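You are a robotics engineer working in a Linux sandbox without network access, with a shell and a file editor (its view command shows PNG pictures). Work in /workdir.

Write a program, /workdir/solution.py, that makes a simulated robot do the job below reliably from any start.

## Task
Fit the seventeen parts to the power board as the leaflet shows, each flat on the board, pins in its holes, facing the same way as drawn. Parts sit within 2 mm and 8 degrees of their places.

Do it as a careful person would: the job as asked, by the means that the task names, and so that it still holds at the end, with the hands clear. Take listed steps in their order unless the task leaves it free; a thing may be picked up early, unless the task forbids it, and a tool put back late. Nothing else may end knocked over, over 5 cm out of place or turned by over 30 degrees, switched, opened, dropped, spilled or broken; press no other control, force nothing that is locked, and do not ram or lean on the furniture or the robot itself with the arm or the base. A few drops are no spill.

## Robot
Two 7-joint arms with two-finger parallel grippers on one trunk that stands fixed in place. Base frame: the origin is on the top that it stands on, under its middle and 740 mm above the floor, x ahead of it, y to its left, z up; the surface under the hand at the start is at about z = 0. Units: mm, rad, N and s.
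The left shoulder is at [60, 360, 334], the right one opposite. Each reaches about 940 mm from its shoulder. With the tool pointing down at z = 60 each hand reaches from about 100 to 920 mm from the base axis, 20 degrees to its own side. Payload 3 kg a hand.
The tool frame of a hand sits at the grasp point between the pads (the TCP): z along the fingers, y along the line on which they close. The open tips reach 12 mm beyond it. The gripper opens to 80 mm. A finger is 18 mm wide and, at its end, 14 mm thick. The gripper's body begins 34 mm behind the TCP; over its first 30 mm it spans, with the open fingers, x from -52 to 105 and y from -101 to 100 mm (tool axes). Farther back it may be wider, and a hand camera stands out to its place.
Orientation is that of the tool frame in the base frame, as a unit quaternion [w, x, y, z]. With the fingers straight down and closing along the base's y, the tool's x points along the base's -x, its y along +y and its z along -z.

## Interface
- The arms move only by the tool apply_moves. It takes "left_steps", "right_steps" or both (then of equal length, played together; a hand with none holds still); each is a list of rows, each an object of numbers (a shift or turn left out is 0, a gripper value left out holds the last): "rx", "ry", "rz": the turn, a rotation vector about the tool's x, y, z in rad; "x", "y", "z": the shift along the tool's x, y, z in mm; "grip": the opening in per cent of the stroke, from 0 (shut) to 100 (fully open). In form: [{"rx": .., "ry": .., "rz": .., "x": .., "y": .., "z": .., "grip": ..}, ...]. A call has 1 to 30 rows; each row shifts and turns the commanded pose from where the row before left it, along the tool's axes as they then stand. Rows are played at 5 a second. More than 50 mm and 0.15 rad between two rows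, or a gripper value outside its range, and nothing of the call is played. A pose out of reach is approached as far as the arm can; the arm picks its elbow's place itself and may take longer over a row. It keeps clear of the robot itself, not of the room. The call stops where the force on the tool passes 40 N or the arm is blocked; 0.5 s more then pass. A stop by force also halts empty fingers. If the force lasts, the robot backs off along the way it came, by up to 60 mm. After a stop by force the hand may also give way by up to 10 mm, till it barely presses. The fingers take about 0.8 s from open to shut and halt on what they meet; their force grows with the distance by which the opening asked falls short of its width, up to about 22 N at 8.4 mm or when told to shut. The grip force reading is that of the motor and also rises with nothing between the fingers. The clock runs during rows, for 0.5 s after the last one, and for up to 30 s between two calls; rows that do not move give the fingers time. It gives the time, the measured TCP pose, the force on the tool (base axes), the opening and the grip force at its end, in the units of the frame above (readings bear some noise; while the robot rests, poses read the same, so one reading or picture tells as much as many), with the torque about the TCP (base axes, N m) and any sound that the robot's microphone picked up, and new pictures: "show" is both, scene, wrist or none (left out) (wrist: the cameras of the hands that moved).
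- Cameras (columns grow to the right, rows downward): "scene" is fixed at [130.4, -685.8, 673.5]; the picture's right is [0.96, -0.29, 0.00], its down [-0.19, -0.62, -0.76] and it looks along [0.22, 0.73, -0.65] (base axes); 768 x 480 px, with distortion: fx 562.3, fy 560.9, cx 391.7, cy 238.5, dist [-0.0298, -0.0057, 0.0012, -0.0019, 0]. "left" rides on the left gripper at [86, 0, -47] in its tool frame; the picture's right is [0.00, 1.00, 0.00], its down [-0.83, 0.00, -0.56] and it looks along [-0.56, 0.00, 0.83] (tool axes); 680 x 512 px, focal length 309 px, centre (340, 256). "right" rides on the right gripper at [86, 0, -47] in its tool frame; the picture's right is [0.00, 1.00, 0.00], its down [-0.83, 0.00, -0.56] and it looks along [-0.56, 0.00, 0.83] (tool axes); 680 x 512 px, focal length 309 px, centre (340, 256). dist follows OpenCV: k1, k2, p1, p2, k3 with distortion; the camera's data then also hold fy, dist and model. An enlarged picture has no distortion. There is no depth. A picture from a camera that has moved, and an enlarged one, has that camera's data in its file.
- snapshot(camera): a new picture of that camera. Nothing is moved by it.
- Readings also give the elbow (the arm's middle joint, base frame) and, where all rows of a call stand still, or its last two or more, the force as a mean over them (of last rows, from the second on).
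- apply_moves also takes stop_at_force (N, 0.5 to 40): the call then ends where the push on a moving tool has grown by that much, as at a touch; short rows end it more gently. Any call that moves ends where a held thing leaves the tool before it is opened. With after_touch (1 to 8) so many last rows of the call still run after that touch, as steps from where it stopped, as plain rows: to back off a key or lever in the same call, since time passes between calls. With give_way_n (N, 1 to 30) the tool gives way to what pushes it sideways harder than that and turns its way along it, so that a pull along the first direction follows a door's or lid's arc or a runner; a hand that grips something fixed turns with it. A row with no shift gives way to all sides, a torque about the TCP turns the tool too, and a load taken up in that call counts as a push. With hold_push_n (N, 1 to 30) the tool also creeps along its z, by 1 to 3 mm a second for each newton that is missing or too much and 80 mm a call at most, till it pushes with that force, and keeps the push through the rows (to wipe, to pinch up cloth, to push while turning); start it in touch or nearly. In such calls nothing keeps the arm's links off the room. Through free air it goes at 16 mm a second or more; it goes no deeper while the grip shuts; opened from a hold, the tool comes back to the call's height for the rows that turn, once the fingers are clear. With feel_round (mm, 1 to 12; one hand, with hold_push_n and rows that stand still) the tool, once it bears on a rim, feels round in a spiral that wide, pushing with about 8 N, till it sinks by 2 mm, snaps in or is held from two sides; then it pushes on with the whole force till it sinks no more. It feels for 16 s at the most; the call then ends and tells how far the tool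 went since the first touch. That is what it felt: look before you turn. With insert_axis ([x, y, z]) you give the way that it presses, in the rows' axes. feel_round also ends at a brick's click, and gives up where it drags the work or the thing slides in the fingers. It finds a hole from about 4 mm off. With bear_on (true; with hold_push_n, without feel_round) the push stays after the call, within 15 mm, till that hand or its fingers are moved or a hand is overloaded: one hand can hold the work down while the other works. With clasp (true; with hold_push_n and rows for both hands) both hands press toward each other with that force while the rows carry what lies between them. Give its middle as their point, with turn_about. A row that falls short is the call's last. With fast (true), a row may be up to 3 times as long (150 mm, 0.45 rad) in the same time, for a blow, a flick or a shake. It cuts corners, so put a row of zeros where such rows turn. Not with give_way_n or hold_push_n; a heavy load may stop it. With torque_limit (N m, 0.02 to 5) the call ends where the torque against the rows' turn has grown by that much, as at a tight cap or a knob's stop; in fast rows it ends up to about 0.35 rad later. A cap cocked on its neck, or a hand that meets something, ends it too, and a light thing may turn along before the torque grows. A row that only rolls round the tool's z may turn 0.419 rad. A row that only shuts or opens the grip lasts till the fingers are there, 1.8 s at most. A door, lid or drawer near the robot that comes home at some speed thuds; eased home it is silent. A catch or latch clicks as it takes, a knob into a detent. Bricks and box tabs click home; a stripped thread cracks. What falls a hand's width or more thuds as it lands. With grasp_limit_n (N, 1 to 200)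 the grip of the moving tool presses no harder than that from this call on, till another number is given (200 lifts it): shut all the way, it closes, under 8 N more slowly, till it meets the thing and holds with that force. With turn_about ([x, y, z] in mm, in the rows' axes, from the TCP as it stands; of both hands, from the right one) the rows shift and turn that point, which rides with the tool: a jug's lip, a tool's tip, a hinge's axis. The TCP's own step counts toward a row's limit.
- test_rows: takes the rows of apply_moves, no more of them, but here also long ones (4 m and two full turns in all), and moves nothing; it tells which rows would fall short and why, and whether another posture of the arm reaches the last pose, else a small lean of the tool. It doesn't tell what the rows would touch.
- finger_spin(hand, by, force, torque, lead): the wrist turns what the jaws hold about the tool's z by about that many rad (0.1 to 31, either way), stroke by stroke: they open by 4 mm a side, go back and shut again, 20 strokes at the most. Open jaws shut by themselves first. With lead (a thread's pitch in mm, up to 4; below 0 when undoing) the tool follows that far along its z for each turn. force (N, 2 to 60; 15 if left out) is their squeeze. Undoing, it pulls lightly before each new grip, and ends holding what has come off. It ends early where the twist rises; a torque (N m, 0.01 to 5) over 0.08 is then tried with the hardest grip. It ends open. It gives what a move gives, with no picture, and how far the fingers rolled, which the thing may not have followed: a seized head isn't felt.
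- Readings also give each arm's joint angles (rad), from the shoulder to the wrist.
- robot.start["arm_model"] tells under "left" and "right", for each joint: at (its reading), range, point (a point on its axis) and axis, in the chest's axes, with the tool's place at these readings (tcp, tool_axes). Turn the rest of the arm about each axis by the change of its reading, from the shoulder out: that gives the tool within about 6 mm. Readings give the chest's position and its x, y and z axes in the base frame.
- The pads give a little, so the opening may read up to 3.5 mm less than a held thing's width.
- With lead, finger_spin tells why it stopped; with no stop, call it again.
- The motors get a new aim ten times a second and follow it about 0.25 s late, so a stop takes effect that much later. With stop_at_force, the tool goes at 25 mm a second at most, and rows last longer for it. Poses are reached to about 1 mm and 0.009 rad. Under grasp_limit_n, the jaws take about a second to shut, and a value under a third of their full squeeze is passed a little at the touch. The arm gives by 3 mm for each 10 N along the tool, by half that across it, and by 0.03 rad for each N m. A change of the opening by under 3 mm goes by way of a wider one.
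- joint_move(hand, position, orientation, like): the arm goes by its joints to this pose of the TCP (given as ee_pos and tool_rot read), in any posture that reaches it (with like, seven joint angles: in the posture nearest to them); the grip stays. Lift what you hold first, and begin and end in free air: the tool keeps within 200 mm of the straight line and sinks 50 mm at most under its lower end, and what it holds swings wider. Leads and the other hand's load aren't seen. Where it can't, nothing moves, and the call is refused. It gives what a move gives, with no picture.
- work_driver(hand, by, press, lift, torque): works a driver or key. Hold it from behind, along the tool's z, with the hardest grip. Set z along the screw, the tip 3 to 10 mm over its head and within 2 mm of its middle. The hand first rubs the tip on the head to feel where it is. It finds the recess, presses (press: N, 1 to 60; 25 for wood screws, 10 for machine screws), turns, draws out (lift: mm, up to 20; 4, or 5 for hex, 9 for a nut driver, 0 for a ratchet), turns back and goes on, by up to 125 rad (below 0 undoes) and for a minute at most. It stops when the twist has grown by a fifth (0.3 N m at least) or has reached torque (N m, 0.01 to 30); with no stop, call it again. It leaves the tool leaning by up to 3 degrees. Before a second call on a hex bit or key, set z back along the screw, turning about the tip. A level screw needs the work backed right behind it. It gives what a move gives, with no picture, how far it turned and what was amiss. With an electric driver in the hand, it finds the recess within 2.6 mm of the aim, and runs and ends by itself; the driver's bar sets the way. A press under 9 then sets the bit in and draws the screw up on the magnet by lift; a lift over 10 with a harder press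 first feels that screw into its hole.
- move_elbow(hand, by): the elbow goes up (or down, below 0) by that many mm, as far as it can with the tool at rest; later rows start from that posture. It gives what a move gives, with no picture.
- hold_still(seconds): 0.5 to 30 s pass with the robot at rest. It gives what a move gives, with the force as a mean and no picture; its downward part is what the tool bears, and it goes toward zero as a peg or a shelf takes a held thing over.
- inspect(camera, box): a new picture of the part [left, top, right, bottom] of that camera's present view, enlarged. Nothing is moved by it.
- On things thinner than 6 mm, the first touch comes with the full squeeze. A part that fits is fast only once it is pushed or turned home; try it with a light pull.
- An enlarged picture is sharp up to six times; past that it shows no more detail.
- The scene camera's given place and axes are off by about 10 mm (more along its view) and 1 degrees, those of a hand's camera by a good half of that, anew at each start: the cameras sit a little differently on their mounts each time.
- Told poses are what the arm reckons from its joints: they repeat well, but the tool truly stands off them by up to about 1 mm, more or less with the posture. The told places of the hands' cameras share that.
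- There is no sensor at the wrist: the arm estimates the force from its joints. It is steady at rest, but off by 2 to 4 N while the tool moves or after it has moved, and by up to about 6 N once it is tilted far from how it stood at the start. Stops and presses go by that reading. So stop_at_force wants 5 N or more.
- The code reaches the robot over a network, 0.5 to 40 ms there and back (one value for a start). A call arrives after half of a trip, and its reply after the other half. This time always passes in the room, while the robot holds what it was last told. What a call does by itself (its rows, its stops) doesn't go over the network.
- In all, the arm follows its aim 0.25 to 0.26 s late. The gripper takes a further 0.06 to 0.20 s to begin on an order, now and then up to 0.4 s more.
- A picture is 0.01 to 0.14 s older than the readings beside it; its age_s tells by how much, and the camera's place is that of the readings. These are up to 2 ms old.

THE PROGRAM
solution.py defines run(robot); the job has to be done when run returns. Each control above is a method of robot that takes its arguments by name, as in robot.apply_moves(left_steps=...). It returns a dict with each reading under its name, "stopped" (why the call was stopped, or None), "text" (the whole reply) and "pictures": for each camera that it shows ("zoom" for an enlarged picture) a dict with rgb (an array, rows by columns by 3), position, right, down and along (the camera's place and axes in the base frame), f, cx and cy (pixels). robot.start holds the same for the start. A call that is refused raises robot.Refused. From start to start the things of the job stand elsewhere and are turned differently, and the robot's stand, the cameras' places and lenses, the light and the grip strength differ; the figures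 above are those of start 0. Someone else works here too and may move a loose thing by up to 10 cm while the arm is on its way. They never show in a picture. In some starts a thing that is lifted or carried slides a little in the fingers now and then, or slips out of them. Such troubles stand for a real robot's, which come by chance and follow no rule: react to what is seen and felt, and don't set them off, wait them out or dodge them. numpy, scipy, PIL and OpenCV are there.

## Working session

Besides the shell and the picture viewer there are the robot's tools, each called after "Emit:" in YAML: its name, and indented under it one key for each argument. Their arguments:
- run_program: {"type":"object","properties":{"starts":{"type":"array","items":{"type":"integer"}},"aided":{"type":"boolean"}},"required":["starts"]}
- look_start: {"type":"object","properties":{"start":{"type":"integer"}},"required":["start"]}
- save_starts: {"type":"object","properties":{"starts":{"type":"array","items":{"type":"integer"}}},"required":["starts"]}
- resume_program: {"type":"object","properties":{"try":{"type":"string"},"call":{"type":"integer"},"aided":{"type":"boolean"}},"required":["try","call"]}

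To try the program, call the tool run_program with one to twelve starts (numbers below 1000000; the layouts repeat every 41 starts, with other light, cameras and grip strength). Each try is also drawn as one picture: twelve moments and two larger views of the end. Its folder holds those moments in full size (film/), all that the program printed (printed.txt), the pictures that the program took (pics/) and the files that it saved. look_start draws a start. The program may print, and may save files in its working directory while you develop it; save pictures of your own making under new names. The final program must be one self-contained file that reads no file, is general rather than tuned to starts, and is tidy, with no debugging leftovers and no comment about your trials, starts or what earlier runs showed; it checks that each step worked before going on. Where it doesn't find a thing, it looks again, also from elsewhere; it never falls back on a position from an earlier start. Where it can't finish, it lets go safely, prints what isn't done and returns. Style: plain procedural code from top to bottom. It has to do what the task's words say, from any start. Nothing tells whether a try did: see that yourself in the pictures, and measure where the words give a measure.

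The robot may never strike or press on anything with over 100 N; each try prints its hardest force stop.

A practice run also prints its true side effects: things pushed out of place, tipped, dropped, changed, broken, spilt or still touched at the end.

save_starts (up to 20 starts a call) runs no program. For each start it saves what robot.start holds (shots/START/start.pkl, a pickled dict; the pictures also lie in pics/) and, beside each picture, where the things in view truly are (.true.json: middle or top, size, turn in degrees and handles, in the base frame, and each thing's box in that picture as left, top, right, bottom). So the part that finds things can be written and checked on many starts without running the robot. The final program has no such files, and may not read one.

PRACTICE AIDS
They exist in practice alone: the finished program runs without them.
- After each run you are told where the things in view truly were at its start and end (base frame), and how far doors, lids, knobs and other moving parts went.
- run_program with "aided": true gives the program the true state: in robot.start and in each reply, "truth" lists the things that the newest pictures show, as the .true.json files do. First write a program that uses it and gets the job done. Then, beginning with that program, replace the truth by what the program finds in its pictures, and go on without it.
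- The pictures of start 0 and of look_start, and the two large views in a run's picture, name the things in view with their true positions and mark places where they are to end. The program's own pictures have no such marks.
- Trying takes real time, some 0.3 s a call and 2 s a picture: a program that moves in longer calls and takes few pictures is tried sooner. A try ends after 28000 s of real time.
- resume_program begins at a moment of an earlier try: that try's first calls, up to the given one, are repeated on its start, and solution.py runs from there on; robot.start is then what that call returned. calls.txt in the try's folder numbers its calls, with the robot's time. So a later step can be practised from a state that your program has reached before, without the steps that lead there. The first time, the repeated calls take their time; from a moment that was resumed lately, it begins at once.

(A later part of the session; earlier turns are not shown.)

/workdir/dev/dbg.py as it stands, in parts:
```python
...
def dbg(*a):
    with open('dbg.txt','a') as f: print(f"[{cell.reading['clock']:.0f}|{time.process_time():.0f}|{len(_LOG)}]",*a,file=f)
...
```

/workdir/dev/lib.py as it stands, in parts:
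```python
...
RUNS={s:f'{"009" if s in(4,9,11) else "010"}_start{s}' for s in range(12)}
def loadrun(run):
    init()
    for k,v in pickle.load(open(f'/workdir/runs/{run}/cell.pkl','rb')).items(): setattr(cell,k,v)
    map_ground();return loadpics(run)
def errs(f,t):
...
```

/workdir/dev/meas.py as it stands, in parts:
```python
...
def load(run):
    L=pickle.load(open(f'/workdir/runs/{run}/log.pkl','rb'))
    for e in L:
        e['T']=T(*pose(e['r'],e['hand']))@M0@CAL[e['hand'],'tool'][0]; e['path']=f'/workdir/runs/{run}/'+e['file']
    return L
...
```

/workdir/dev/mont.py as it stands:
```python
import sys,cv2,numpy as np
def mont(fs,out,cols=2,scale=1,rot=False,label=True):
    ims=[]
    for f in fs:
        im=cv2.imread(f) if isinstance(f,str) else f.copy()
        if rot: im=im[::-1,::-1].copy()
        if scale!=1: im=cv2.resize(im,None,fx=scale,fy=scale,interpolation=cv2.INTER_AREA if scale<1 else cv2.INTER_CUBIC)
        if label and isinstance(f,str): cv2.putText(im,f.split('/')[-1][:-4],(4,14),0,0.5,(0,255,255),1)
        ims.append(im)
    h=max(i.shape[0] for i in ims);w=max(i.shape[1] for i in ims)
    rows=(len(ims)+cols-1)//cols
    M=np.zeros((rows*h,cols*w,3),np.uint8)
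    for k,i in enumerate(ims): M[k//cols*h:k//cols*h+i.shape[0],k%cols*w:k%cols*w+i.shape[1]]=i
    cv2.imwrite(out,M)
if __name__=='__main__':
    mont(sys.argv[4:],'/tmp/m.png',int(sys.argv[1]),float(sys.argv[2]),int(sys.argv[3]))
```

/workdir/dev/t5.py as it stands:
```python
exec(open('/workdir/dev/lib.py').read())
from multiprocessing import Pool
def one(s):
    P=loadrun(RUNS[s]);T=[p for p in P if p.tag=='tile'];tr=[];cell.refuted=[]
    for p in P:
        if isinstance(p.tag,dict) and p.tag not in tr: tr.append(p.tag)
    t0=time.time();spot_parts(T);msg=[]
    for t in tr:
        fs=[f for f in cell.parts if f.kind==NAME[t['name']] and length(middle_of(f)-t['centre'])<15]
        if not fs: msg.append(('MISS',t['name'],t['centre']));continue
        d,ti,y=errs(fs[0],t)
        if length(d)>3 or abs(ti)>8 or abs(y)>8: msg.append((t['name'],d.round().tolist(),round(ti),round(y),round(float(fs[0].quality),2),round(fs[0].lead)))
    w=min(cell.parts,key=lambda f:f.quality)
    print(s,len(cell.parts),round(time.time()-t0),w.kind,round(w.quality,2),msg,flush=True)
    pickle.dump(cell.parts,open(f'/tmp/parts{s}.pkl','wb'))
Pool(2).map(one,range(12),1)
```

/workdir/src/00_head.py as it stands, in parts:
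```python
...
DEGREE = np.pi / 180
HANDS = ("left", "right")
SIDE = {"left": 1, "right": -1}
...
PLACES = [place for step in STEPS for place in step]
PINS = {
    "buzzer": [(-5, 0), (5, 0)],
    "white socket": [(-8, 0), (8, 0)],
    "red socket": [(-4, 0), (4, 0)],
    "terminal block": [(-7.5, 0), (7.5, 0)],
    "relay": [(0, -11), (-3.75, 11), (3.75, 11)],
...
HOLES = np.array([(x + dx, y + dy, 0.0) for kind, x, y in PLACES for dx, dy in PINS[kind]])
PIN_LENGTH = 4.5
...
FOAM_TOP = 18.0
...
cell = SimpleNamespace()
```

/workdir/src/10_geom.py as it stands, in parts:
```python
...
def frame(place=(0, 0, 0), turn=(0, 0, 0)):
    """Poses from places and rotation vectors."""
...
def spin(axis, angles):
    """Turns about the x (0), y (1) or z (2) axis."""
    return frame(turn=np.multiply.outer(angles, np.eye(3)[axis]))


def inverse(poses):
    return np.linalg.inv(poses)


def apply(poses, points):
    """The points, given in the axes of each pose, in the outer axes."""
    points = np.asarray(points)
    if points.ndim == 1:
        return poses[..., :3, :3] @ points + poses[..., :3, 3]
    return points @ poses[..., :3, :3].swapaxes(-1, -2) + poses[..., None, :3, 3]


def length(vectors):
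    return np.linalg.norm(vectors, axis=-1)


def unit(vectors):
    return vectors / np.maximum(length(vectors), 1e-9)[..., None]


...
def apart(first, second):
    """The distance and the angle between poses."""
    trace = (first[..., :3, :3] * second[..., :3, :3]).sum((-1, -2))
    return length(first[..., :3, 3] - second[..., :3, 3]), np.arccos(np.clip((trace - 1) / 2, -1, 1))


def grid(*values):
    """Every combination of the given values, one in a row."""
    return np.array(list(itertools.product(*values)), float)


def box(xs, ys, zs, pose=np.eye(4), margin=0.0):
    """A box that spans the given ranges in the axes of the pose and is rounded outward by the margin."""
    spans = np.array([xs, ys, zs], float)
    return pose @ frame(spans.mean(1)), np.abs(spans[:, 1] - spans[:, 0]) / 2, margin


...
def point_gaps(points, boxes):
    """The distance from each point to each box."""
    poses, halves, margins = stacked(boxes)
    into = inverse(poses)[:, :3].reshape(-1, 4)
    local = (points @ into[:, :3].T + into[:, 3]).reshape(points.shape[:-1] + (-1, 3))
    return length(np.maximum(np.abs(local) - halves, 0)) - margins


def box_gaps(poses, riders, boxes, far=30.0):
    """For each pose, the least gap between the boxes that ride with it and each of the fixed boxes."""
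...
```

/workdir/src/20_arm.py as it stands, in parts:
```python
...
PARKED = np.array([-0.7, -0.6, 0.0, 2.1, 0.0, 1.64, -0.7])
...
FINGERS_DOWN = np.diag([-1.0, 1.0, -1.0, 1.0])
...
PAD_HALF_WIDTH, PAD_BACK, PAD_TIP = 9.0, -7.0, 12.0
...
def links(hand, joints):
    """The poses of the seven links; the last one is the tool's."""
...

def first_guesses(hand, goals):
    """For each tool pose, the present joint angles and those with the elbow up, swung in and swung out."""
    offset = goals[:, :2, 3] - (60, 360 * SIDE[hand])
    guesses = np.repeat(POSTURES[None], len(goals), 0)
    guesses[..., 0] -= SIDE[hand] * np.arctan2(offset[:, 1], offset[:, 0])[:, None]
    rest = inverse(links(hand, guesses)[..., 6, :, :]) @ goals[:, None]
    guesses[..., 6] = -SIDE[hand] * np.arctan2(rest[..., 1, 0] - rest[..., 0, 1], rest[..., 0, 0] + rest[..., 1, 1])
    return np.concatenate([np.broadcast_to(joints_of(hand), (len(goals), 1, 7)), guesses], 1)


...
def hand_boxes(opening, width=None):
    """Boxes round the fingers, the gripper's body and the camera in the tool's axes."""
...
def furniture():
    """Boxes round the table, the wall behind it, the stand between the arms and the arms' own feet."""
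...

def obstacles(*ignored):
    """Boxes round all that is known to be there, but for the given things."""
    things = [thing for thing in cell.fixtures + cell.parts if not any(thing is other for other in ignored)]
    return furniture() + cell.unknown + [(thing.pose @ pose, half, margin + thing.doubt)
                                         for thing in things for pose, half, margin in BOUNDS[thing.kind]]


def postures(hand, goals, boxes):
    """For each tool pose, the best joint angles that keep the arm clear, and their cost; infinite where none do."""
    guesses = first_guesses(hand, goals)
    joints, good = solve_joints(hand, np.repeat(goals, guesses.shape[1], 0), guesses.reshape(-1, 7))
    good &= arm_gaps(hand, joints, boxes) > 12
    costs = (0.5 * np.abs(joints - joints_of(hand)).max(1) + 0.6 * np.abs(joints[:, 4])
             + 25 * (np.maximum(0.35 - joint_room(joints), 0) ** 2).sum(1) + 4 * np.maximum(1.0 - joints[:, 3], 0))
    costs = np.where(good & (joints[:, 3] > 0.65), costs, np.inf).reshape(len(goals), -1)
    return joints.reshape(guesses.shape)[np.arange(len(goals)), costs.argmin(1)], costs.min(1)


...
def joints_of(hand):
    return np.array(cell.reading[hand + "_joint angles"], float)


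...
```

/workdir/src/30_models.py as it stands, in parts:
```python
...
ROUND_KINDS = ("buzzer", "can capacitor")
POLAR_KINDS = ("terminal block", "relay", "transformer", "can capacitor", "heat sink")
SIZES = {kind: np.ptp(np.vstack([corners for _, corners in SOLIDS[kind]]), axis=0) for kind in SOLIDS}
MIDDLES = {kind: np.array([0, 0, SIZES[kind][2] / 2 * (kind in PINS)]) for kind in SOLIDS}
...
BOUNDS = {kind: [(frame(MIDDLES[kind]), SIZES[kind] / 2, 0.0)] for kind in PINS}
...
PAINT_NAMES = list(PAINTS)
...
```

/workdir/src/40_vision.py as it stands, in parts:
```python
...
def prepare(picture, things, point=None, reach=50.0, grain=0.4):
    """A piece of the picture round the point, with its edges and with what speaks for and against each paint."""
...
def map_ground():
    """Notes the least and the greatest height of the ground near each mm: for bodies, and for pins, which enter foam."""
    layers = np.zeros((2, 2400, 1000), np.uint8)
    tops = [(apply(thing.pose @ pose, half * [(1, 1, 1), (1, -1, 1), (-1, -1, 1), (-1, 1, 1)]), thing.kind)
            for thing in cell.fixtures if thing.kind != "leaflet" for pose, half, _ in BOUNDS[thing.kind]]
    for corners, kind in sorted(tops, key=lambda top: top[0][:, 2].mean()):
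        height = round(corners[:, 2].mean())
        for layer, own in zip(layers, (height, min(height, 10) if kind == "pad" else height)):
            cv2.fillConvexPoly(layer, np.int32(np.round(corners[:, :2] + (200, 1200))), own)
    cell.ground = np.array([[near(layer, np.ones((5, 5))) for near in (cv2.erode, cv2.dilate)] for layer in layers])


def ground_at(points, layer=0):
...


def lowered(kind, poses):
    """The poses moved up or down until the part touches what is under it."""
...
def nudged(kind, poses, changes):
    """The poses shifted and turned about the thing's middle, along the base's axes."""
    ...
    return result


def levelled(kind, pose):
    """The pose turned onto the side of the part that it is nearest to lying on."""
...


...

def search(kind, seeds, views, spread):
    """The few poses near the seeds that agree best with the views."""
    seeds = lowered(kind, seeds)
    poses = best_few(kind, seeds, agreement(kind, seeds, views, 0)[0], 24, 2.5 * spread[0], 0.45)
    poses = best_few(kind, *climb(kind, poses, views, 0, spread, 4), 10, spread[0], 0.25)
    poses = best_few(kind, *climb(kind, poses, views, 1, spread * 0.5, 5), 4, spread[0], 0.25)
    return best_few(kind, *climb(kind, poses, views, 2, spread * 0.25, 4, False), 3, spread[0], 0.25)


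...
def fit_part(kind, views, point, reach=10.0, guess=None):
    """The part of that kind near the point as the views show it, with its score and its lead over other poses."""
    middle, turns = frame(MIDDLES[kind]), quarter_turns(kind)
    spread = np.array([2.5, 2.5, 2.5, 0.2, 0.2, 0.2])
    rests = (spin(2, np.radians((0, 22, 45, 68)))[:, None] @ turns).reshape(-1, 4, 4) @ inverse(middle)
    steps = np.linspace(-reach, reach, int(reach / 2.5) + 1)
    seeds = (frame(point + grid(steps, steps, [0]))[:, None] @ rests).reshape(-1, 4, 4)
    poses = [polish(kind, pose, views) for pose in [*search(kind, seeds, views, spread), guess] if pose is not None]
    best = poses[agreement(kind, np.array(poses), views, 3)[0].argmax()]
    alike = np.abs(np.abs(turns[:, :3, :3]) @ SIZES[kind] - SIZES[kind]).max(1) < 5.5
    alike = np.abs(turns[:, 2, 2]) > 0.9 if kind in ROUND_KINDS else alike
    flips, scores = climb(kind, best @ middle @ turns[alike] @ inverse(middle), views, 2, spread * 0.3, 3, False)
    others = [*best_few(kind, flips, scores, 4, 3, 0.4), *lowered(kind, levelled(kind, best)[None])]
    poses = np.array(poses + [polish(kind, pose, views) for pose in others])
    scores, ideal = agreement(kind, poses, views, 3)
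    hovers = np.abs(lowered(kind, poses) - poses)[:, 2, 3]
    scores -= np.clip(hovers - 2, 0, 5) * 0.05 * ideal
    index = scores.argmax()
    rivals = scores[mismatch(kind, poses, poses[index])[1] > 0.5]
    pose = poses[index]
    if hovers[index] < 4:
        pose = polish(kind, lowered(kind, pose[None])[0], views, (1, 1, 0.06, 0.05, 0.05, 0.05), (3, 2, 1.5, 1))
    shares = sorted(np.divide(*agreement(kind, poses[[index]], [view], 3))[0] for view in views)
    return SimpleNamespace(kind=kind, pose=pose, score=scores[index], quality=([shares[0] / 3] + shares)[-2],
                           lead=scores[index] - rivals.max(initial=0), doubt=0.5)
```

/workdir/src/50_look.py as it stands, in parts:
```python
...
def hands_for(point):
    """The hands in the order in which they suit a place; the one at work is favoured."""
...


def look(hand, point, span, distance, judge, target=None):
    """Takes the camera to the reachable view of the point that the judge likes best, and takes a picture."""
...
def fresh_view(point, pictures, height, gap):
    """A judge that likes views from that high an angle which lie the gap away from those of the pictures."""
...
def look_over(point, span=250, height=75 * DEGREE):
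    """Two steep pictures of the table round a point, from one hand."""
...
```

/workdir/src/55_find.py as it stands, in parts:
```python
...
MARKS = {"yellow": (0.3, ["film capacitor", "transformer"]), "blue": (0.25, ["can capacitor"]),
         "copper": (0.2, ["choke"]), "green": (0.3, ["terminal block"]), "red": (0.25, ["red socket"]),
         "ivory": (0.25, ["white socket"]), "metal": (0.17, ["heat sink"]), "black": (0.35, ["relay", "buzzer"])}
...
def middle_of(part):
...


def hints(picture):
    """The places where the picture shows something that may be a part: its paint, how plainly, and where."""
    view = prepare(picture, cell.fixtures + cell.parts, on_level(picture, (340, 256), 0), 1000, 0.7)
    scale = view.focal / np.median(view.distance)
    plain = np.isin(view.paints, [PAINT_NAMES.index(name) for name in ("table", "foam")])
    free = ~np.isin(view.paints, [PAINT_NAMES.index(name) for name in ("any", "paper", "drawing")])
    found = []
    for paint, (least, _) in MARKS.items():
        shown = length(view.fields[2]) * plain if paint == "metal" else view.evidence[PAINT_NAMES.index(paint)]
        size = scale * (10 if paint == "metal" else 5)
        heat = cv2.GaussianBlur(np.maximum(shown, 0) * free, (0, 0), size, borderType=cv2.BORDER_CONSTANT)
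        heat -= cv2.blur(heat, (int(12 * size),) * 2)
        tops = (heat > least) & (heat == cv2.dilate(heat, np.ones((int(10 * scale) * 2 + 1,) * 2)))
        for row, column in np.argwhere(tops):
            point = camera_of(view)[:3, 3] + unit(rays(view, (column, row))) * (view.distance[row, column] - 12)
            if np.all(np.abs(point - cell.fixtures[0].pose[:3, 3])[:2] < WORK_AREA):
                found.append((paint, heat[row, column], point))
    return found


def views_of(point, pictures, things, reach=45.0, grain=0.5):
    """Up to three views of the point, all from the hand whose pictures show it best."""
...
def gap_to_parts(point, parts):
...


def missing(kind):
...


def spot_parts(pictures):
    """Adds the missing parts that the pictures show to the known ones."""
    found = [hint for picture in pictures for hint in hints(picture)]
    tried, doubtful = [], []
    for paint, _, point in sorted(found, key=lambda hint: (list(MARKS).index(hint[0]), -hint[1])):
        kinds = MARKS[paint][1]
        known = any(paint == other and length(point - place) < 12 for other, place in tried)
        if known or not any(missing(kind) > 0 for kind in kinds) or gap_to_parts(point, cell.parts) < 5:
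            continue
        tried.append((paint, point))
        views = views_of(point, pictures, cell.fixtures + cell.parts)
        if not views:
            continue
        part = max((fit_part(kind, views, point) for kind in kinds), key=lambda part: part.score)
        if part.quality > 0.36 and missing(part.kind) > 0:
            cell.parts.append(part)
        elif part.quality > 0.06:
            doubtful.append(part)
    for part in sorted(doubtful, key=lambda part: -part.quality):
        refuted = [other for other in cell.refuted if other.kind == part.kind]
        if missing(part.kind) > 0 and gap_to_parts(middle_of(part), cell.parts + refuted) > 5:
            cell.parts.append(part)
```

```bash
cd /workdir && python3 - <<'E'
p='src/40_vision.py';s=open(p).read()
s=s.replace('''    cell.ground = np.array([[near''','''    for board in cell.fixtures[:1]:
        columns, rows = np.int32(np.round(apply(board.pose, HOLES)[:, :2] + (200, 1200))).T
        layers[1, rows, columns] = 0
    cell.ground = np.array([[near''')
s=s.replace('doubt=0.5)\n','doubt=0.5, place=None, setbacks=[])\n')
s=s.replace('def search(kind, seeds, views, spread):','def search(kind, seeds, views, spread, resting=True):').replace('''    seeds = lowered(kind, seeds)
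''','''    seeds = lowered(kind, seeds) if resting else seeds
''').replace('views, 0, spread, 4), 10','views, 0, spread, 4, resting), 10').replace('spread * 0.5, 5), 4','spread * 0.5, 5, resting), 4')
open(p,'w').write(s)
p='src/20_arm.py';s=open(p).read()
s=s.replace('''def obstacles(*ignored):
    """Boxes round all that is known to be there, but for the given things."""
    things = [thing for thing in cell.fixtures + cell.parts if not any(thing is other for other in ignored)]
    return furniture() + cell.unknown + [(thing.pose @ pose, half, margin + thing.doubt)
                                         for thing in things for pose, half, margin in BOUNDS[thing.kind]]
''','''def all_but(part):
    return [thing for thing in cell.fixtures + cell.parts if thing is not part]


def obstacles(part=None):
    """Boxes round all that is known to be there, but for the given part."""
    return furniture() + cell.unknown + [(thing.pose @ pose, half, margin + thing.doubt)
                                         for thing in all_but(part) for pose, half, margin in BOUNDS[thing.kind]]
''')
open(p,'w').write(s)
p='src/55_find.py';s=open(p).read()
a=s.index('def spot_parts')
s=s[:a]+'''def times_refuted(part):
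    return sum(kind == part.kind and length(point - middle_of(part)) < 12 for kind, point in cell.refuted)


def spot_parts(pictures, least):
    """Adds the missing parts that the pictures show, with at least that quality, to the known ones."""
    def belief(part):
        return part.quality - 0.2 * times_refuted(part)

    found = [hint for picture in pictures for hint in hints(picture)]
    tried, doubtful = [], []
    for paint, _, point in sorted(found, key=lambda hint: (list(MARKS).index(hint[0]), -hint[1])):
        kinds = MARKS[paint][1]
        known = any(paint == other and length(point - place) < 12 for other, place in tried)
        if known or not any(missing(kind) for kind in kinds) or gap_to_parts(point, cell.parts) < 5:
            continue
        tried.append((paint, point))
        views = views_of(point, pictures, all_but(None))
        if views:
            part = max((fit_part(kind, views, point) for kind in kinds), key=lambda part: part.score)
            (cell.parts if belief(part) > 0.36 and missing(part.kind) else doubtful).append(part)
    for part in sorted(doubtful, key=belief, reverse=True):
        if part.quality > least and missing(part.kind) and gap_to_parts(middle_of(part), cell.parts) > 4:
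            cell.parts.append(part)


def survey():
    """Finds all the loose parts anew, over the whole work area."""
    centre = np.r_[cell.fixtures[0].pose[:2, 3], 10] + cell.random.uniform(-1, 1, 3) * (25, 40, 0) * bool(cell.parts)
    pictures = []
    for row, y in enumerate((420, 210, 0, -210, -420)):
        for x in (-95, 95)[::(-1) ** row]:
            pictures += look_over(centre + (x, y, 0))
    cell.parts = [part for part in cell.parts if part.place]
    spot_parts(pictures, 0.06)


def look_again(point):
    """Finds the loose parts near the point anew, and looks everywhere if one of them is then missing."""
    count = len(cell.parts)
    pictures = look_over(point)
    cell.parts = [part for part in cell.parts if part.place or length(middle_of(part) - point) > 60]
    spot_parts(pictures, 0.25)
    if len(cell.parts) < count:
        survey()


def examine(hand, part):
    """Finds a part's pose from close by; tells whether it still lies about where it was thought to."""
    point, views, seen = middle_of(part), [], part
    for height in np.radians((58, 52, 42, 42)):
        picture = look(hand, point, 85, 150, fresh_view(point, views, height, 58 * DEGREE), part)
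        views += [prepare(picture, all_but(part), point, 42)] if picture else []
        if picture and len(views) > 1:
            seen = fit_part(part.kind, views, point, 8, seen.pose)
            if seen.quality < 0.1 or seen.lead > 13 and seen.quality > 0.3:
                break
    if seen.quality < (0.15 if times_refuted(part) else 0.3):
        cell.refuted.append((part.kind, point))
        look_again(point)
        return False
    part.pose = seen.pose
    return True
'''
s=s.replace('''        shown = length(view.fields[2]) * plain if paint == "metal" else view.evidence[PAINT_NAMES.index(paint)]
        size = scale * (10 if paint == "metal" else 5)
''','''        shown, size = view.evidence[PAINT_NAMES.index(paint)], 5 * scale
        if paint == "metal":
            shown, size = np.where(plain, length(view.fields[2]), 3 * shown), 10 * scale
''').replace('prepare(picture, cell.fixtures + cell.parts, on','prepare(picture, all_but(None), on')
open(p,'w').write(s)
E
cat > src/60_plan.py <<'E'
# ---------------------------------------------------------------- planning a move of a part

def faces(axis, xs, ys, zs):
    """A pair of faces for the fingers, across that axis of a box: their pose (y closes) and their half sizes."""
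    pose, half, _ = box(xs, ys, zs)
    turn = [spin(2, np.pi / 2), np.eye(4), spin(0, np.pi / 2)][axis]
    return pose @ turn, np.abs(half @ turn[:3, :3])


def outer_faces(kind, axis):
    width, depth, height = SIZES[kind]
    depth = 5 if kind in ROUND_KINDS and axis == 0 else depth
    return faces(axis, (-width / 2, width / 2), (-depth / 2, depth / 2), (-PIN_LENGTH * (axis == 2), height))


GRIPS = {kind: [outer_faces(kind, axis) for axis in ((0,) if kind in ROUND_KINDS else (0, 1))] for kind in PINS}
GRIPS["choke"] = [faces(0, (-11.5, 11.5), (-6, 6), (10, 19)), faces(1, (-9, 9), (-6.5, 6.5), (8, 24))]
GRIPS["transformer"] = [faces(0, (-17.3, 17.3), (-6, 6), (7, 31)), faces(1, (-10, 10), (-12.7, 12.7), (10, 27))]
GRIPS["heat sink"][1:] = [faces(1, (8 * side, 17.5 * side), (-6.9, 6.9), (0, 37.8)) for side in (1, -1)]
FACE_POINTS = grid(np.linspace(-0.85, 0.85, 7), [0], np.linspace(-0.85, 0.85, 7))
PAD_CORNERS = grid((-PAD_HALF_WIDTH, PAD_HALF_WIDTH), [0], [PAD_TIP])
MOVE_COST = 7.0
SET_DOWN_TILTS = (-34 * DEGREE, 48 * DEGREE)


def moves_left(up):
    """How many moves a part still needs if its own z axis points up by that much: standing, lying or on its head."""
    return 1 if up > 0.75 else 2 if up > -0.75 else 3


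def seats(hand, place):
    """The poses in which a part sits rightly at its place, as that arm reckons."""
    kind, x, y = place
    return cell.boards[hand] @ frame((x, y, 0)) @ spin(2, [0.0] if kind in POLAR_KINDS else [0, np.pi])


def ways_to_hold(part):
    """The ways to turn the tool to a pair of the part's faces; in some, the closing fingers turn the part a little."""
    kind, level = part.kind, levelled(part.kind, part.pose)
    grips = [(*grip, 0.0) for grip in GRIPS[kind]] + [(*outer_faces(kind, 2), 3.0)]
    squared = [part.pose] + [level] * bool(apart(level, part.pose)[1] > 0.1)
    if kind in ROUND_KINDS:
        rolls = spin(2, np.arctan2(-part.pose[2, 0], part.pose[2, 1]) + np.radians(np.arange(0, 180, 20)))
        grips[:1] = [(roll @ grips[0][0], *grips[0][1:]) for roll in rolls]
    if kind not in ROUND_KINDS or abs(level[2, 2]) < 0.5:
        squared += list(nudged(kind, level, np.outer((-0.5, -0.25, 0.25, 0.5), np.eye(6)[5])))
    turns = (spin(2, [0, np.pi])[:, None] @ spin(1, np.radians(np.arange(0, 360, 5)))).reshape(-1, 4, 4)
    body = apply(part.pose, np.vstack([cell.models[kind].body, [(*pin, -PIN_LENGTH) for pin in PINS[kind]]]))
    ways = []
    for (face, half, cost), held in itertools.product(grips, squared):
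        skew, picks = apart(held, part.pose)[1], held @ face @ turns
        across = (body - picks[0, :3, 3]) @ picks[0, :3, 1]
        slope = abs(picks[0, 2, 1])
        usable = (picks[:, 2, 2] < -0.56) & (slope < 0.6) & ((skew < 0.01) | (np.arange(len(turns)) % 3 == 0))
        ways += [SimpleNamespace(held=held, grasp=face @ turn, width=2 * half[1], span=2 * np.abs(across).max(),
                                 patch=(FACE_POINTS * half) @ turn[:3, :3], area=4 * half[0] * half[2],
                                 cost=cost + 5 * skew + 2 * slope + 1.5 * (1 + pick[2, 2]))
                 for turn, pick in zip(turns[usable], picks[usable])]
    return ways


def ways_to_end(kind, way):
    """The ways to set a part that is held so on the foam: which side is up, and how the tool leans."""
    ends = []
    tilt = np.arctan2(*-way.grasp[np.abs(way.grasp[:3, 1]).argmin() if abs(way.grasp[2, 1]) > 0.5 else 2, [0, 2]])
    for tilt in (np.arange(4) * np.pi / 2 - tilt + np.pi) % (2 * np.pi) - np.pi:
        ahead, across, down = (way.grasp @ spin(1, -tilt))[:3, :3].T
        base, breadth, height = np.abs([ahead, across, down]) ** 2 @ SIZES[kind]
        lean = abs(tilt - np.clip(tilt, *SET_DOWN_TILTS)) / np.arctan2(base, height)
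        cost = MOVE_COST * moves_left(-down[2]) + 6 * lean ** 2 + 0.3 * height / min(base, breadth) * (down[2] > -0.5)
        if lean < 0.7:
            ends.append(SimpleNamespace(**{**vars(way), "cost": way.cost + cost}, up=-down,
                                        tilt=np.clip(tilt, *SET_DOWN_TILTS)))
    return ends


def release_poses(kind, grasps, tilt):
    """The tool poses that set a part down at the origin, and how far it then still has to sink."""
    poses = np.tile(FINGERS_DOWN @ spin(1, tilt), (len(grasps), 1, 1))
    parts = poses @ inverse(grasps)
    bottoms = apply(parts, cell.models[kind].body)[..., 2].min(1)
    lowest = np.minimum(bottoms, apply(poses[0], PAD_CORNERS)[:, 2].min() - 0.8)
    poses[:, :3, 3] = -np.c_[apply(parts, MIDDLES[kind])[:, :2], lowest]
    return poses, bottoms - lowest


def way_out(pose):
    """The most upward direction in which the fingers slide off what is between them."""
    return unit(np.eye(3)[2] - pose[2, 1] * pose[:3, 1])


def crowding(poses, opening, width, boxes):
    """A cost for how near the hand comes to the boxes in each pose; infinite where it would touch."""
    riders = hand_boxes(opening, width)
    fingers, body = box_gaps(poses, riders[:6], boxes, 4.0), box_gaps(poses, riders[6:], boxes, 9.0)
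    costs = 0.06 * ((4 - fingers) ** 2).sum(1) + 0.025 * ((9 - body) ** 2).sum(1)
    return np.where((fingers.min(1) > 0.3) & (body.min(1) > 1.5), costs, np.inf)


def place_pads(part, plan, boxes, seat):
    """Slides the planned grasp over the faces to where it holds best and stays clear, and adds what that costs."""
    pick = plan.held @ plan.grasp
    shifts, out = grid(np.arange(-12, 12.1, 1.5), [0], np.arange(-27, 7, 1.5)), way_out(pick)
    tips = apply(pick, PAD_CORNERS)[:, 2].min() - abs(pick[2, 1]) * (plan.span / 2 + 17) + shifts @ pick[2, :3]
    rises = np.maximum(ground_at(middle_of(part))[0] + 1.5 - tips, 0) / out[2]
    shifts = (shifts + np.outer(rises, out @ pick[:3, :3]))[rises < 2]
    patch, grasps = plan.patch - shifts[:, None], plan.grasp @ frame(shifts)
    depth = np.minimum(PAD_HALF_WIDTH - np.abs(patch[..., 0]), np.minimum(PAD_TIP - patch[..., 2], patch[..., 2] - PAD_BACK))
    touch = np.clip(depth / 2.5, 0, 1) + 1e-6
    area = touch.mean(1) * plan.area
    lever = apply(plan.grasp, touch @ plan.patch / touch.sum(1)[:, None]) - MIDDLES[part.kind]
    costs = np.where(area > min(14, 0.2 * plan.area), 30 / area + 0.03 * length(lever), np.inf)
    if plan.up is None:
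        costs += 0.12 * length(lever[:, :2]) + 0.2 * np.maximum(4 - apply(grasps, PAD_CORNERS)[..., 2].min(1), 0)
    else:
        sinks = release_poses(part.kind, grasps, plan.tilt)[1]
        costs += np.where(sinks < 4, 0.25 * sinks + 0.08 * sinks ** 2, np.inf)
    best = np.inf
    for batch in np.split(np.argsort(costs)[:np.isfinite(costs).sum()], [8, 40]):
        if len(batch) and costs[batch[0]] + 0.4 < best:
            totals = costs[batch] + crowding(plan.held @ grasps[batch], plan.span + 4.5, plan.width, boxes)
            if plan.up is None:
                totals += crowding(seat @ grasps[batch], plan.width + 4, plan.width, boxes)
            if totals.min() < best:
                best, plan.grasp = totals.min(), grasps[batch[totals.argmin()]]
    above = frame(np.outer((12, 25, 40), out)) @ plan.held @ plan.grasp
    plan.cost += best if best < np.inf and np.isfinite(crowding(above, plan.span + 4.5, plan.width, boxes)).all() else np.inf


def find_spot(hand, part, plan, boxes, takers):
    """Chooses where on the foam the part is set down, so that one of the takers can pick it up from there."""
    release = release_poses(part.kind, plan.grasp[None], plan.tilt)[0][0]
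    onward = (release @ inverse(plan.grasp))[:3, 2 if abs(plan.up[2]) < 0.5 else 1]
    again = frame((0, 0, 17), (0, 0, np.arctan2(onward[1], onward[0]))) @ FINGERS_DOWN
    again, takers = (again, takers) if plan.up[2] > 0.5 else (again @ spin(1, 45 * DEGREE), HANDS)
    choices = grid(range(-54, 55, 18), range(-54, 55, 18), [FOAM_TOP], [0], [0], np.radians(range(0, 360, 30)))
    spots = np.concatenate([pad.pose @ frame(choices[:, :3], choices[:, 3:]) for pad in cell.fixtures[1:3]])
    room = point_gaps(spots[:, :3, 3] + (0, 0, 8), [own for own in boxes if own[0][2, 3] > 15]).min(1)
    room -= length(SIZES[part.kind]) / 2
    shift, turn = apart(spots @ release, plan.held @ plan.grasp)
    costs = shift / 300 + 0.3 * turn + np.maximum(45 - room, 0) / 12 + np.tile(length(choices[:, :2]), 2) / 100
    costs += np.maximum(400 - length(spots[:, :2, 3] - (60, 360 * SIDE[hand])), 0) / 100
    spots = spots[np.argsort(costs + 100 * (room < 12))[:(room >= 12).sum()]]
    for batch in np.array_split(spots, len(spots) // 50 + 1) if len(spots) else []:
        costs = sum(crowding(batch @ pose, plan.span + 14, plan.width, boxes) for pose in (release, again))
        batch, costs = batch[np.isfinite(costs)], costs[np.isfinite(costs)]
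        if len(batch):
            costs += postures(hand, batch @ release, boxes, plan.joints)[1]
            costs += np.min([postures(taker, batch @ again, boxes)[1] for taker in takers], 0)
            if np.isfinite(costs.min()):
                return batch[costs.argmin()]
    return None


def plan_move(hand, part, place):
    """The best next move of the part with that hand: onto its place if there is one and that works, else to the foam."""
    kind, boxes, ways = part.kind, obstacles(part), ways_to_hold(part)
    joints, efforts = postures(hand, np.array([frame((0, 0, 8)) @ way.held @ way.grasp for way in ways]), boxes)
    for way, own, effort in zip(ways, joints, efforts):
        way.joints, way.cost = own, way.cost + 0.5 * effort
        way.cost += sum(3 * np.exp(-(apart(way.held @ way.grasp, pose)[1] / 0.4) ** 2) for pose in part.setbacks)
    ways = [way for way in ways if way.cost < np.inf]
    plans, takers, seat = [end for way in ways for end in ways_to_end(kind, way)], HANDS, None
    if place:
        seat, upright = seats(hand, place)[0], frame((0, 0, 20)) @ spin(2, np.arange(4) * np.pi / 2) @ FINGERS_DOWN
        takers = [taker for taker in HANDS if np.isfinite(postures(taker, seat @ upright, boxes)[1]).sum() > 1] or HANDS
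        # The buzzer's turn shows only by its pins, and the camera sees those only from low down.
        wanted = spin(1, 25 * DEGREE * (kind == "buzzer"))[:3, 2]
        leans = np.array([np.arccos(np.clip(-way.grasp[2, :3] @ wanted, -1, 1)) for way in ways])
        direct = np.nonzero(leans < (3 if kind == "buzzer" else 26) * DEGREE)[0]
        if len(direct):
            goals = np.concatenate([seats(hand, place) @ ways[index].grasp for index in direct])
            efforts = postures(hand, goals, boxes)[1].reshape(len(direct), -1).min(1)
            plans += [SimpleNamespace(**{**vars(ways[index]), "cost": ways[index].cost + cost}, up=None)
                      for index, cost in zip(direct, 0.5 * efforts + 3 * leans[direct])]
    filled = []
    for plan in sorted(plans, key=lambda plan: plan.cost) + [SimpleNamespace(cost=np.inf)]:
        while filled and filled[0].cost < plan.cost + 1.0:
            best = filled.pop(0)
            best.spot = None if best.up is None else find_spot(hand, part, best, boxes, takers)
            if best.up is None or best.spot is not None:
                return best
        if plan.cost < np.inf:
            place_pads(part, plan, boxes, seat)
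            filled = sorted(filled + [plan], key=lambda plan: plan.cost)
    return None
E
python3 - <<'E'
p='/workdir/src/20_arm.py';s=open(p).read()
s=s.replace('''def first_guesses(hand, goals):
    """For each tool pose, the present joint angles and those with the elbow up, swung in and swung out."""''','''def first_guesses(hand, goals, before):
    """For each tool pose, the joint angles before it and those with the elbow up, swung in and swung out."""''')
s=s.replace('np.broadcast_to(joints_of(hand), (len(goals), 1, 7))','np.broadcast_to(before, (len(goals), 1, 7))')
s=s.replace('def postures(hand, goals, boxes):','def postures(hand, goals, boxes, before=None):').replace('''    guesses = first_guesses(hand, goals)
''','''    before = joints_of(hand) if before is None else before
    guesses = first_guesses(hand, goals, before)
''').replace('np.abs(joints - joints_of(hand)).max(1) + 0.6','np.abs(joints - before).max(1) + 0.6')
open(p,'w').write(s)
E
cat >> dev/lib.py <<'E'
def fake():
    cell.reading={'clock':0}
    for h in HANDS:
        T=links(h,PARKED)[6];x,y,z,w=Rotation.from_matrix(T[:3,:3]).as_quat()
        cell.reading.update({h+'_joint angles':PARKED,h+'_ee_pos':T[:3,3],h+'_tool_rot':[w,x,y,z],h+'_grip_width':80})
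E
cat >> dev/dbg.py <<'E'
def pdesc(p):
    if p is None: return 'None'
    k=p.held@p.grasp
    return f"{'INS' if p.up is None else 'up%d'%moves_left(p.up[2])} c{p.cost:.1f} w{p.width:.0f}/{p.span:.0f} tilt{np.degrees(np.arcsin(k[2,0])):.0f},{np.degrees(np.arcsin(k[2,1])):.0f}"+('' if p.up is None else f" >{np.degrees(p.tilt):.0f} lean{np.degrees(np.arccos(min(1,(FINGERS_DOWN@spin(1,p.tilt)@inverse(p.grasp))[2,:3]@p.up))):.0f}")
E
cat > dev/t6.py <<'E'
exec(open('/workdir/dev/lib.py').read())
_s=open('/workdir/dev/dbg.py').read();exec(_s[_s.index('def pdesc'):].split('\n#--')[0])
from multiprocessing import Pool
def one(s):
    loadrun(RUNS[s]);cell.parts=pickle.load(open(f'/tmp/parts{s}.pkl','rb'));fake();out=[]
    for f in cell.parts: f.setbacks=[];f.place=None
    for pl in PLACES:
        f=[f for f in cell.parts if f.kind==pl[0] and not f.place][0];t0=time.time();r=[]
        for h in hands_for(middle_of(f)):
            p=plan_move(h,f,pl);r.append(h[0]+' '+pdesc(p))
            ideal=p is not None and (0 if p.up is None else moves_left(p.up[2]))<moves_left(f.pose[2,2])
            if ideal: break
        out.append((s,ideal,p,f"{s} {f.kind[:8]:8s} {middle_of(f).round()} t{np.degrees(np.arccos(f.pose[2,2])):.0f} {r} {time.time()-t0:.1f}s",time.time()-t0))
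        f.pose=seats('left',pl)[0];f.place=pl
    return out
S=[int(a) for a in sys.argv[2:]] or range(12)
R=sum(Pool(2).map(one,S,1),[])
for r in R:
    if sys.argv[1]=='all' or not r[1]: print(r[3])
print(len(R),sum(r[1] for r in R),np.mean([r[4] for r in R]))
E
time python3 dev/t6.py all 0 1
```

```text
0 buzzer   [ 420. -211.   10.] t1 ['r None', 'l None'] 6.6s
0 white so [225. 148.   7.] t174 ['r None', 'l None'] 3.7s
0 red sock [ 210. -168.    5.] t89 ['l up2 c18.6 w17/17 tilt2,-1 >5 lean0', 'r up2 c19.6 w17/17 tilt12,-1 >15 lean0'] 0.8s
0 terminal [203. 419.   6.] t91 ['r None', 'l None'] 0.8s
0 terminal [360. 226.   7.] t94 ['r None', 'l None'] 3.6s
0 terminal [234. 239.   7.] t90 ['r None', 'l None'] 2.6s
0 relay    [220. 308.  10.] t99 ['r None', 'l None'] 2.3s
0 relay    [201. 383.  13.] t2 ['r None', 'l None'] 1.3s
0 relay    [173. 234.  13.] t2 ['r None', 'l None'] 3.2s
0 choke    [ 369. -326.   17.] t1 ['r None', 'l None'] 9.0s
0 film cap [223.  75.   6.] t89 ['r None', 'l None'] 3.8s
0 film cap [217. -91.   6.] t91 ['l None', 'r None'] 3.3s
0 transfor [321. 476.  20.] t0 ['l None', 'r None'] 5.7s
0 can capa [ 354. -245.   34.] t2 ['l None', 'r None'] 22.3s
0 can capa [174. -68.  11.] t90 ['l None', 'r None'] 6.7s
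0 heat sin [476. 347.   7.] t90 ['l up2 c18.7 w42/42 tilt-1,0 >0 lean0', 'r None'] 1.2s
0 heat sin [254. 430.  17.] t69 ['l up2 c25.6 w42/55 tilt15,-0 >15 lean0', 'r None'] 2.4s
1 buzzer   [ 150. -212.   11.] t2 ['l None', 'r None'] 2.7s
1 white so [386.  35.   7.] t178 ['r None', 'l None'] 2.8s
1 red sock [156. -68.   5.] t91 ['l up2 c15.5 w14/14 tilt1,-0 >0 lean0', 'r up2 c16.1 w14/14 tilt19,0 >20 lean0'] 0.3s
1 terminal [149. 191.   7.] t87 ['r None', 'l None'] 1.8s
1 terminal [376. 294.   9.] t180 ['l None', 'r None'] 4.3s
1 terminal [161. 467.   7.] t89 ['r None', 'l None'] 0.4s
1 relay    [360. 331.  13.] t1 ['l None', 'r None'] 7.7s
1 relay    [186. 227.   8.] t91 ['r None', 'l None'] 2.4s
1 relay    [360. 232.  13.] t3 ['r None', 'l None'] 9.6s
1 choke    [ 386. -223.   17.] t1 ['r None', 'l None'] 9.8s
1 film cap [ 282. -334.    6.] t91 ['l None', 'r None'] 1.6s
1 film cap [121.  -8.   6.] t90 ['l None', 'r None'] 2.3s
1 transfor [248. 441.  20.] t0 ['l None', 'r None'] 1.9s
1 can capa [379. -99.  11.] t91 ['l None', 'r None'] 6.4s
1 can capa [ 147. -251.   11.] t90 ['l None', 'r None'] 2.7s
1 heat sin [147.  65.   7.] t90 ['r None', 'l None'] 4.1s
1 heat sin [303. 474.   7.] t90 ['l up2 c19.0 w42/42 tilt30,0 >30 lean0', 'r None'] 0.9s
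34 0 4.13694033202003
real	1m20.979s
user	2m21.169s
sys	0m1.115s
```

```bash
cd /workdir && sed -i 's/    map_ground();return loadpics(run)/    cell.unknown=cell.unknown[:1];map_ground();return loadpics(run)/' dev/lib.py && sed -i 's/\[:, 2\].min() - 0.8)/[:, 2].min() - 1.0)/' src/60_plan.py && time python3 dev/t6.py all 0 1
```

```text
0 buzzer   [ 420. -211.   10.] t1 ['r INS c2.6 w17/17 tilt-24,-0'] 0.3s
0 white so [225. 148.   7.] t174 ['r up2 c19.1 w22/24 tilt45,-0 >-34 lean11'] 0.4s
0 red sock [ 210. -168.    5.] t89 ['l up2 c18.6 w17/17 tilt2,-1 >5 lean0', 'r up2 c19.6 w17/17 tilt12,-1 >15 lean0'] 0.7s
0 terminal [203. 419.   6.] t91 ['r None', 'l up1 c17.4 w23/28 tilt30,-0 >-34 lean26'] 0.5s
0 terminal [360. 226.   7.] t94 ['r None', 'l None'] 3.1s
0 terminal [234. 239.   7.] t90 ['r up1 c14.9 w23/28 tilt30,-0 >-34 lean26'] 0.2s
0 relay    [220. 308.  10.] t99 ['r up2 c17.4 w29/33 tilt-15,0 >-15 lean0', 'l up2 c18.6 w29/33 tilt30,0 >30 lean0'] 0.7s
0 relay    [201. 383.  13.] t2 ['r up1 c9.0 w15/16 tilt38,-2 >40 lean0', 'l up1 c9.9 w15/16 tilt38,-2 >40 lean0'] 0.3s
0 relay    [173. 234.  13.] t2 ['r INS c1.6 w29/29 tilt-6,-2'] 0.1s
0 choke    [ 369. -326.   17.] t1 ['r INS c1.8 w13/16 tilt-1,0'] 0.2s
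0 film cap [223.  75.   6.] t89 ['r up2 c15.2 w26/26 tilt-4,1 >-5 lean0', 'l up2 c15.9 w26/26 tilt14,-1 >15 lean0'] 0.6s
0 film cap [217. -91.   6.] t91 ['l up2 c18.2 w25/25 tilt1,-1 >0 lean0', 'r up2 c18.8 w25/25 tilt19,1 >20 lean0'] 1.3s
0 transfor [321. 476.  20.] t0 ['l INS c1.9 w25/25 tilt-0,0'] 0.1s
0 can capa [ 354. -245.   34.] t2 ['l INS c1.5 w22/22 tilt2,-0'] 0.3s
0 can capa [174. -68.  11.] t90 ['l up1 c11.0 w22/22 tilt40,-0 >-34 lean16'] 0.4s
0 heat sin [476. 347.   7.] t90 ['l up1 c11.4 w35/44 tilt45,-0 >-34 lean11'] 0.2s
0 heat sin [254. 430.  17.] t69 ['l INS c8.0 w35/35 tilt46,-14'] 0.2s
1 buzzer   [ 150. -212.   11.] t2 ['l INS c2.7 w17/17 tilt-24,1'] 0.2s
1 white so [386.  35.   7.] t178 ['r up2 c18.5 w22/22 tilt28,-0 >-34 lean26'] 0.2s
1 red sock [156. -68.   5.] t91 ['l up2 c15.5 w14/14 tilt1,-0 >0 lean0', 'r up2 c16.1 w14/14 tilt19,0 >20 lean0'] 0.3s
1 terminal [149. 191.   7.] t87 ['r up1 c14.6 w23/29 tilt30,-0 >-34 lean26'] 0.2s
1 terminal [376. 294.   9.] t180 ['l up2 c19.7 w23/25 tilt-15,-0 >48 lean27'] 0.6s
1 terminal [161. 467.   7.] t89 ['r None', 'l up1 c10.4 w23/23 tilt49,-0 >-34 lean6'] 0.2s
1 relay    [360. 331.  13.] t1 ['l INS c3.5 w15/16 tilt21,1'] 0.1s
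1 relay    [186. 227.   8.] t91 ['r up1 c10.4 w29/29 tilt-21,-0 >48 lean22'] 0.2s
1 relay    [360. 232.  13.] t3 ['r INS c1.7 w15/16 tilt-3,-1'] 0.1s
1 choke    [ 386. -223.   17.] t1 ['r INS c1.3 w13/16 tilt0,0'] 0.2s
1 film cap [ 282. -334.    6.] t91 ['l up2 c15.1 w26/26 tilt1,-1 >0 lean0', 'r up1 c11.2 w26/26 tilt46,-1 >-34 lean11'] 0.3s
1 film cap [121.  -8.   6.] t90 ['l up2 c18.7 w25/25 tilt-10,0 >-10 lean0', 'r up2 c19.4 w25/25 tilt-5,0 >-5 lean0'] 1.1s
1 transfor [248. 441.  20.] t0 ['l INS c4.2 w35/35 tilt-20,-0'] 0.1s
1 can capa [379. -99.  11.] t91 ['l up1 c9.8 w22/22 tilt-26,0 >48 lean17'] 0.3s
1 can capa [ 147. -251.   11.] t90 ['l up2 c18.7 w22/29 tilt30,-8 >30 lean0', 'r up2 c20.0 w37/37 tilt42,-0 >48 lean2'] 0.9s
1 heat sin [147.  65.   7.] t90 ['r up2 c17.7 w35/44 tilt-0,0 >0 lean0', 'l up2 c17.8 w35/44 tilt-0,-0 >0 lean0'] 1.5s
1 heat sin [303. 474.   7.] t90 ['l up1 c10.3 w35/35 tilt-35,0 >48 lean7'] 0.2s
34 24 0.47884728628046375
real	0m11.468s
user	0m18.557s
sys	0m0.466s
```

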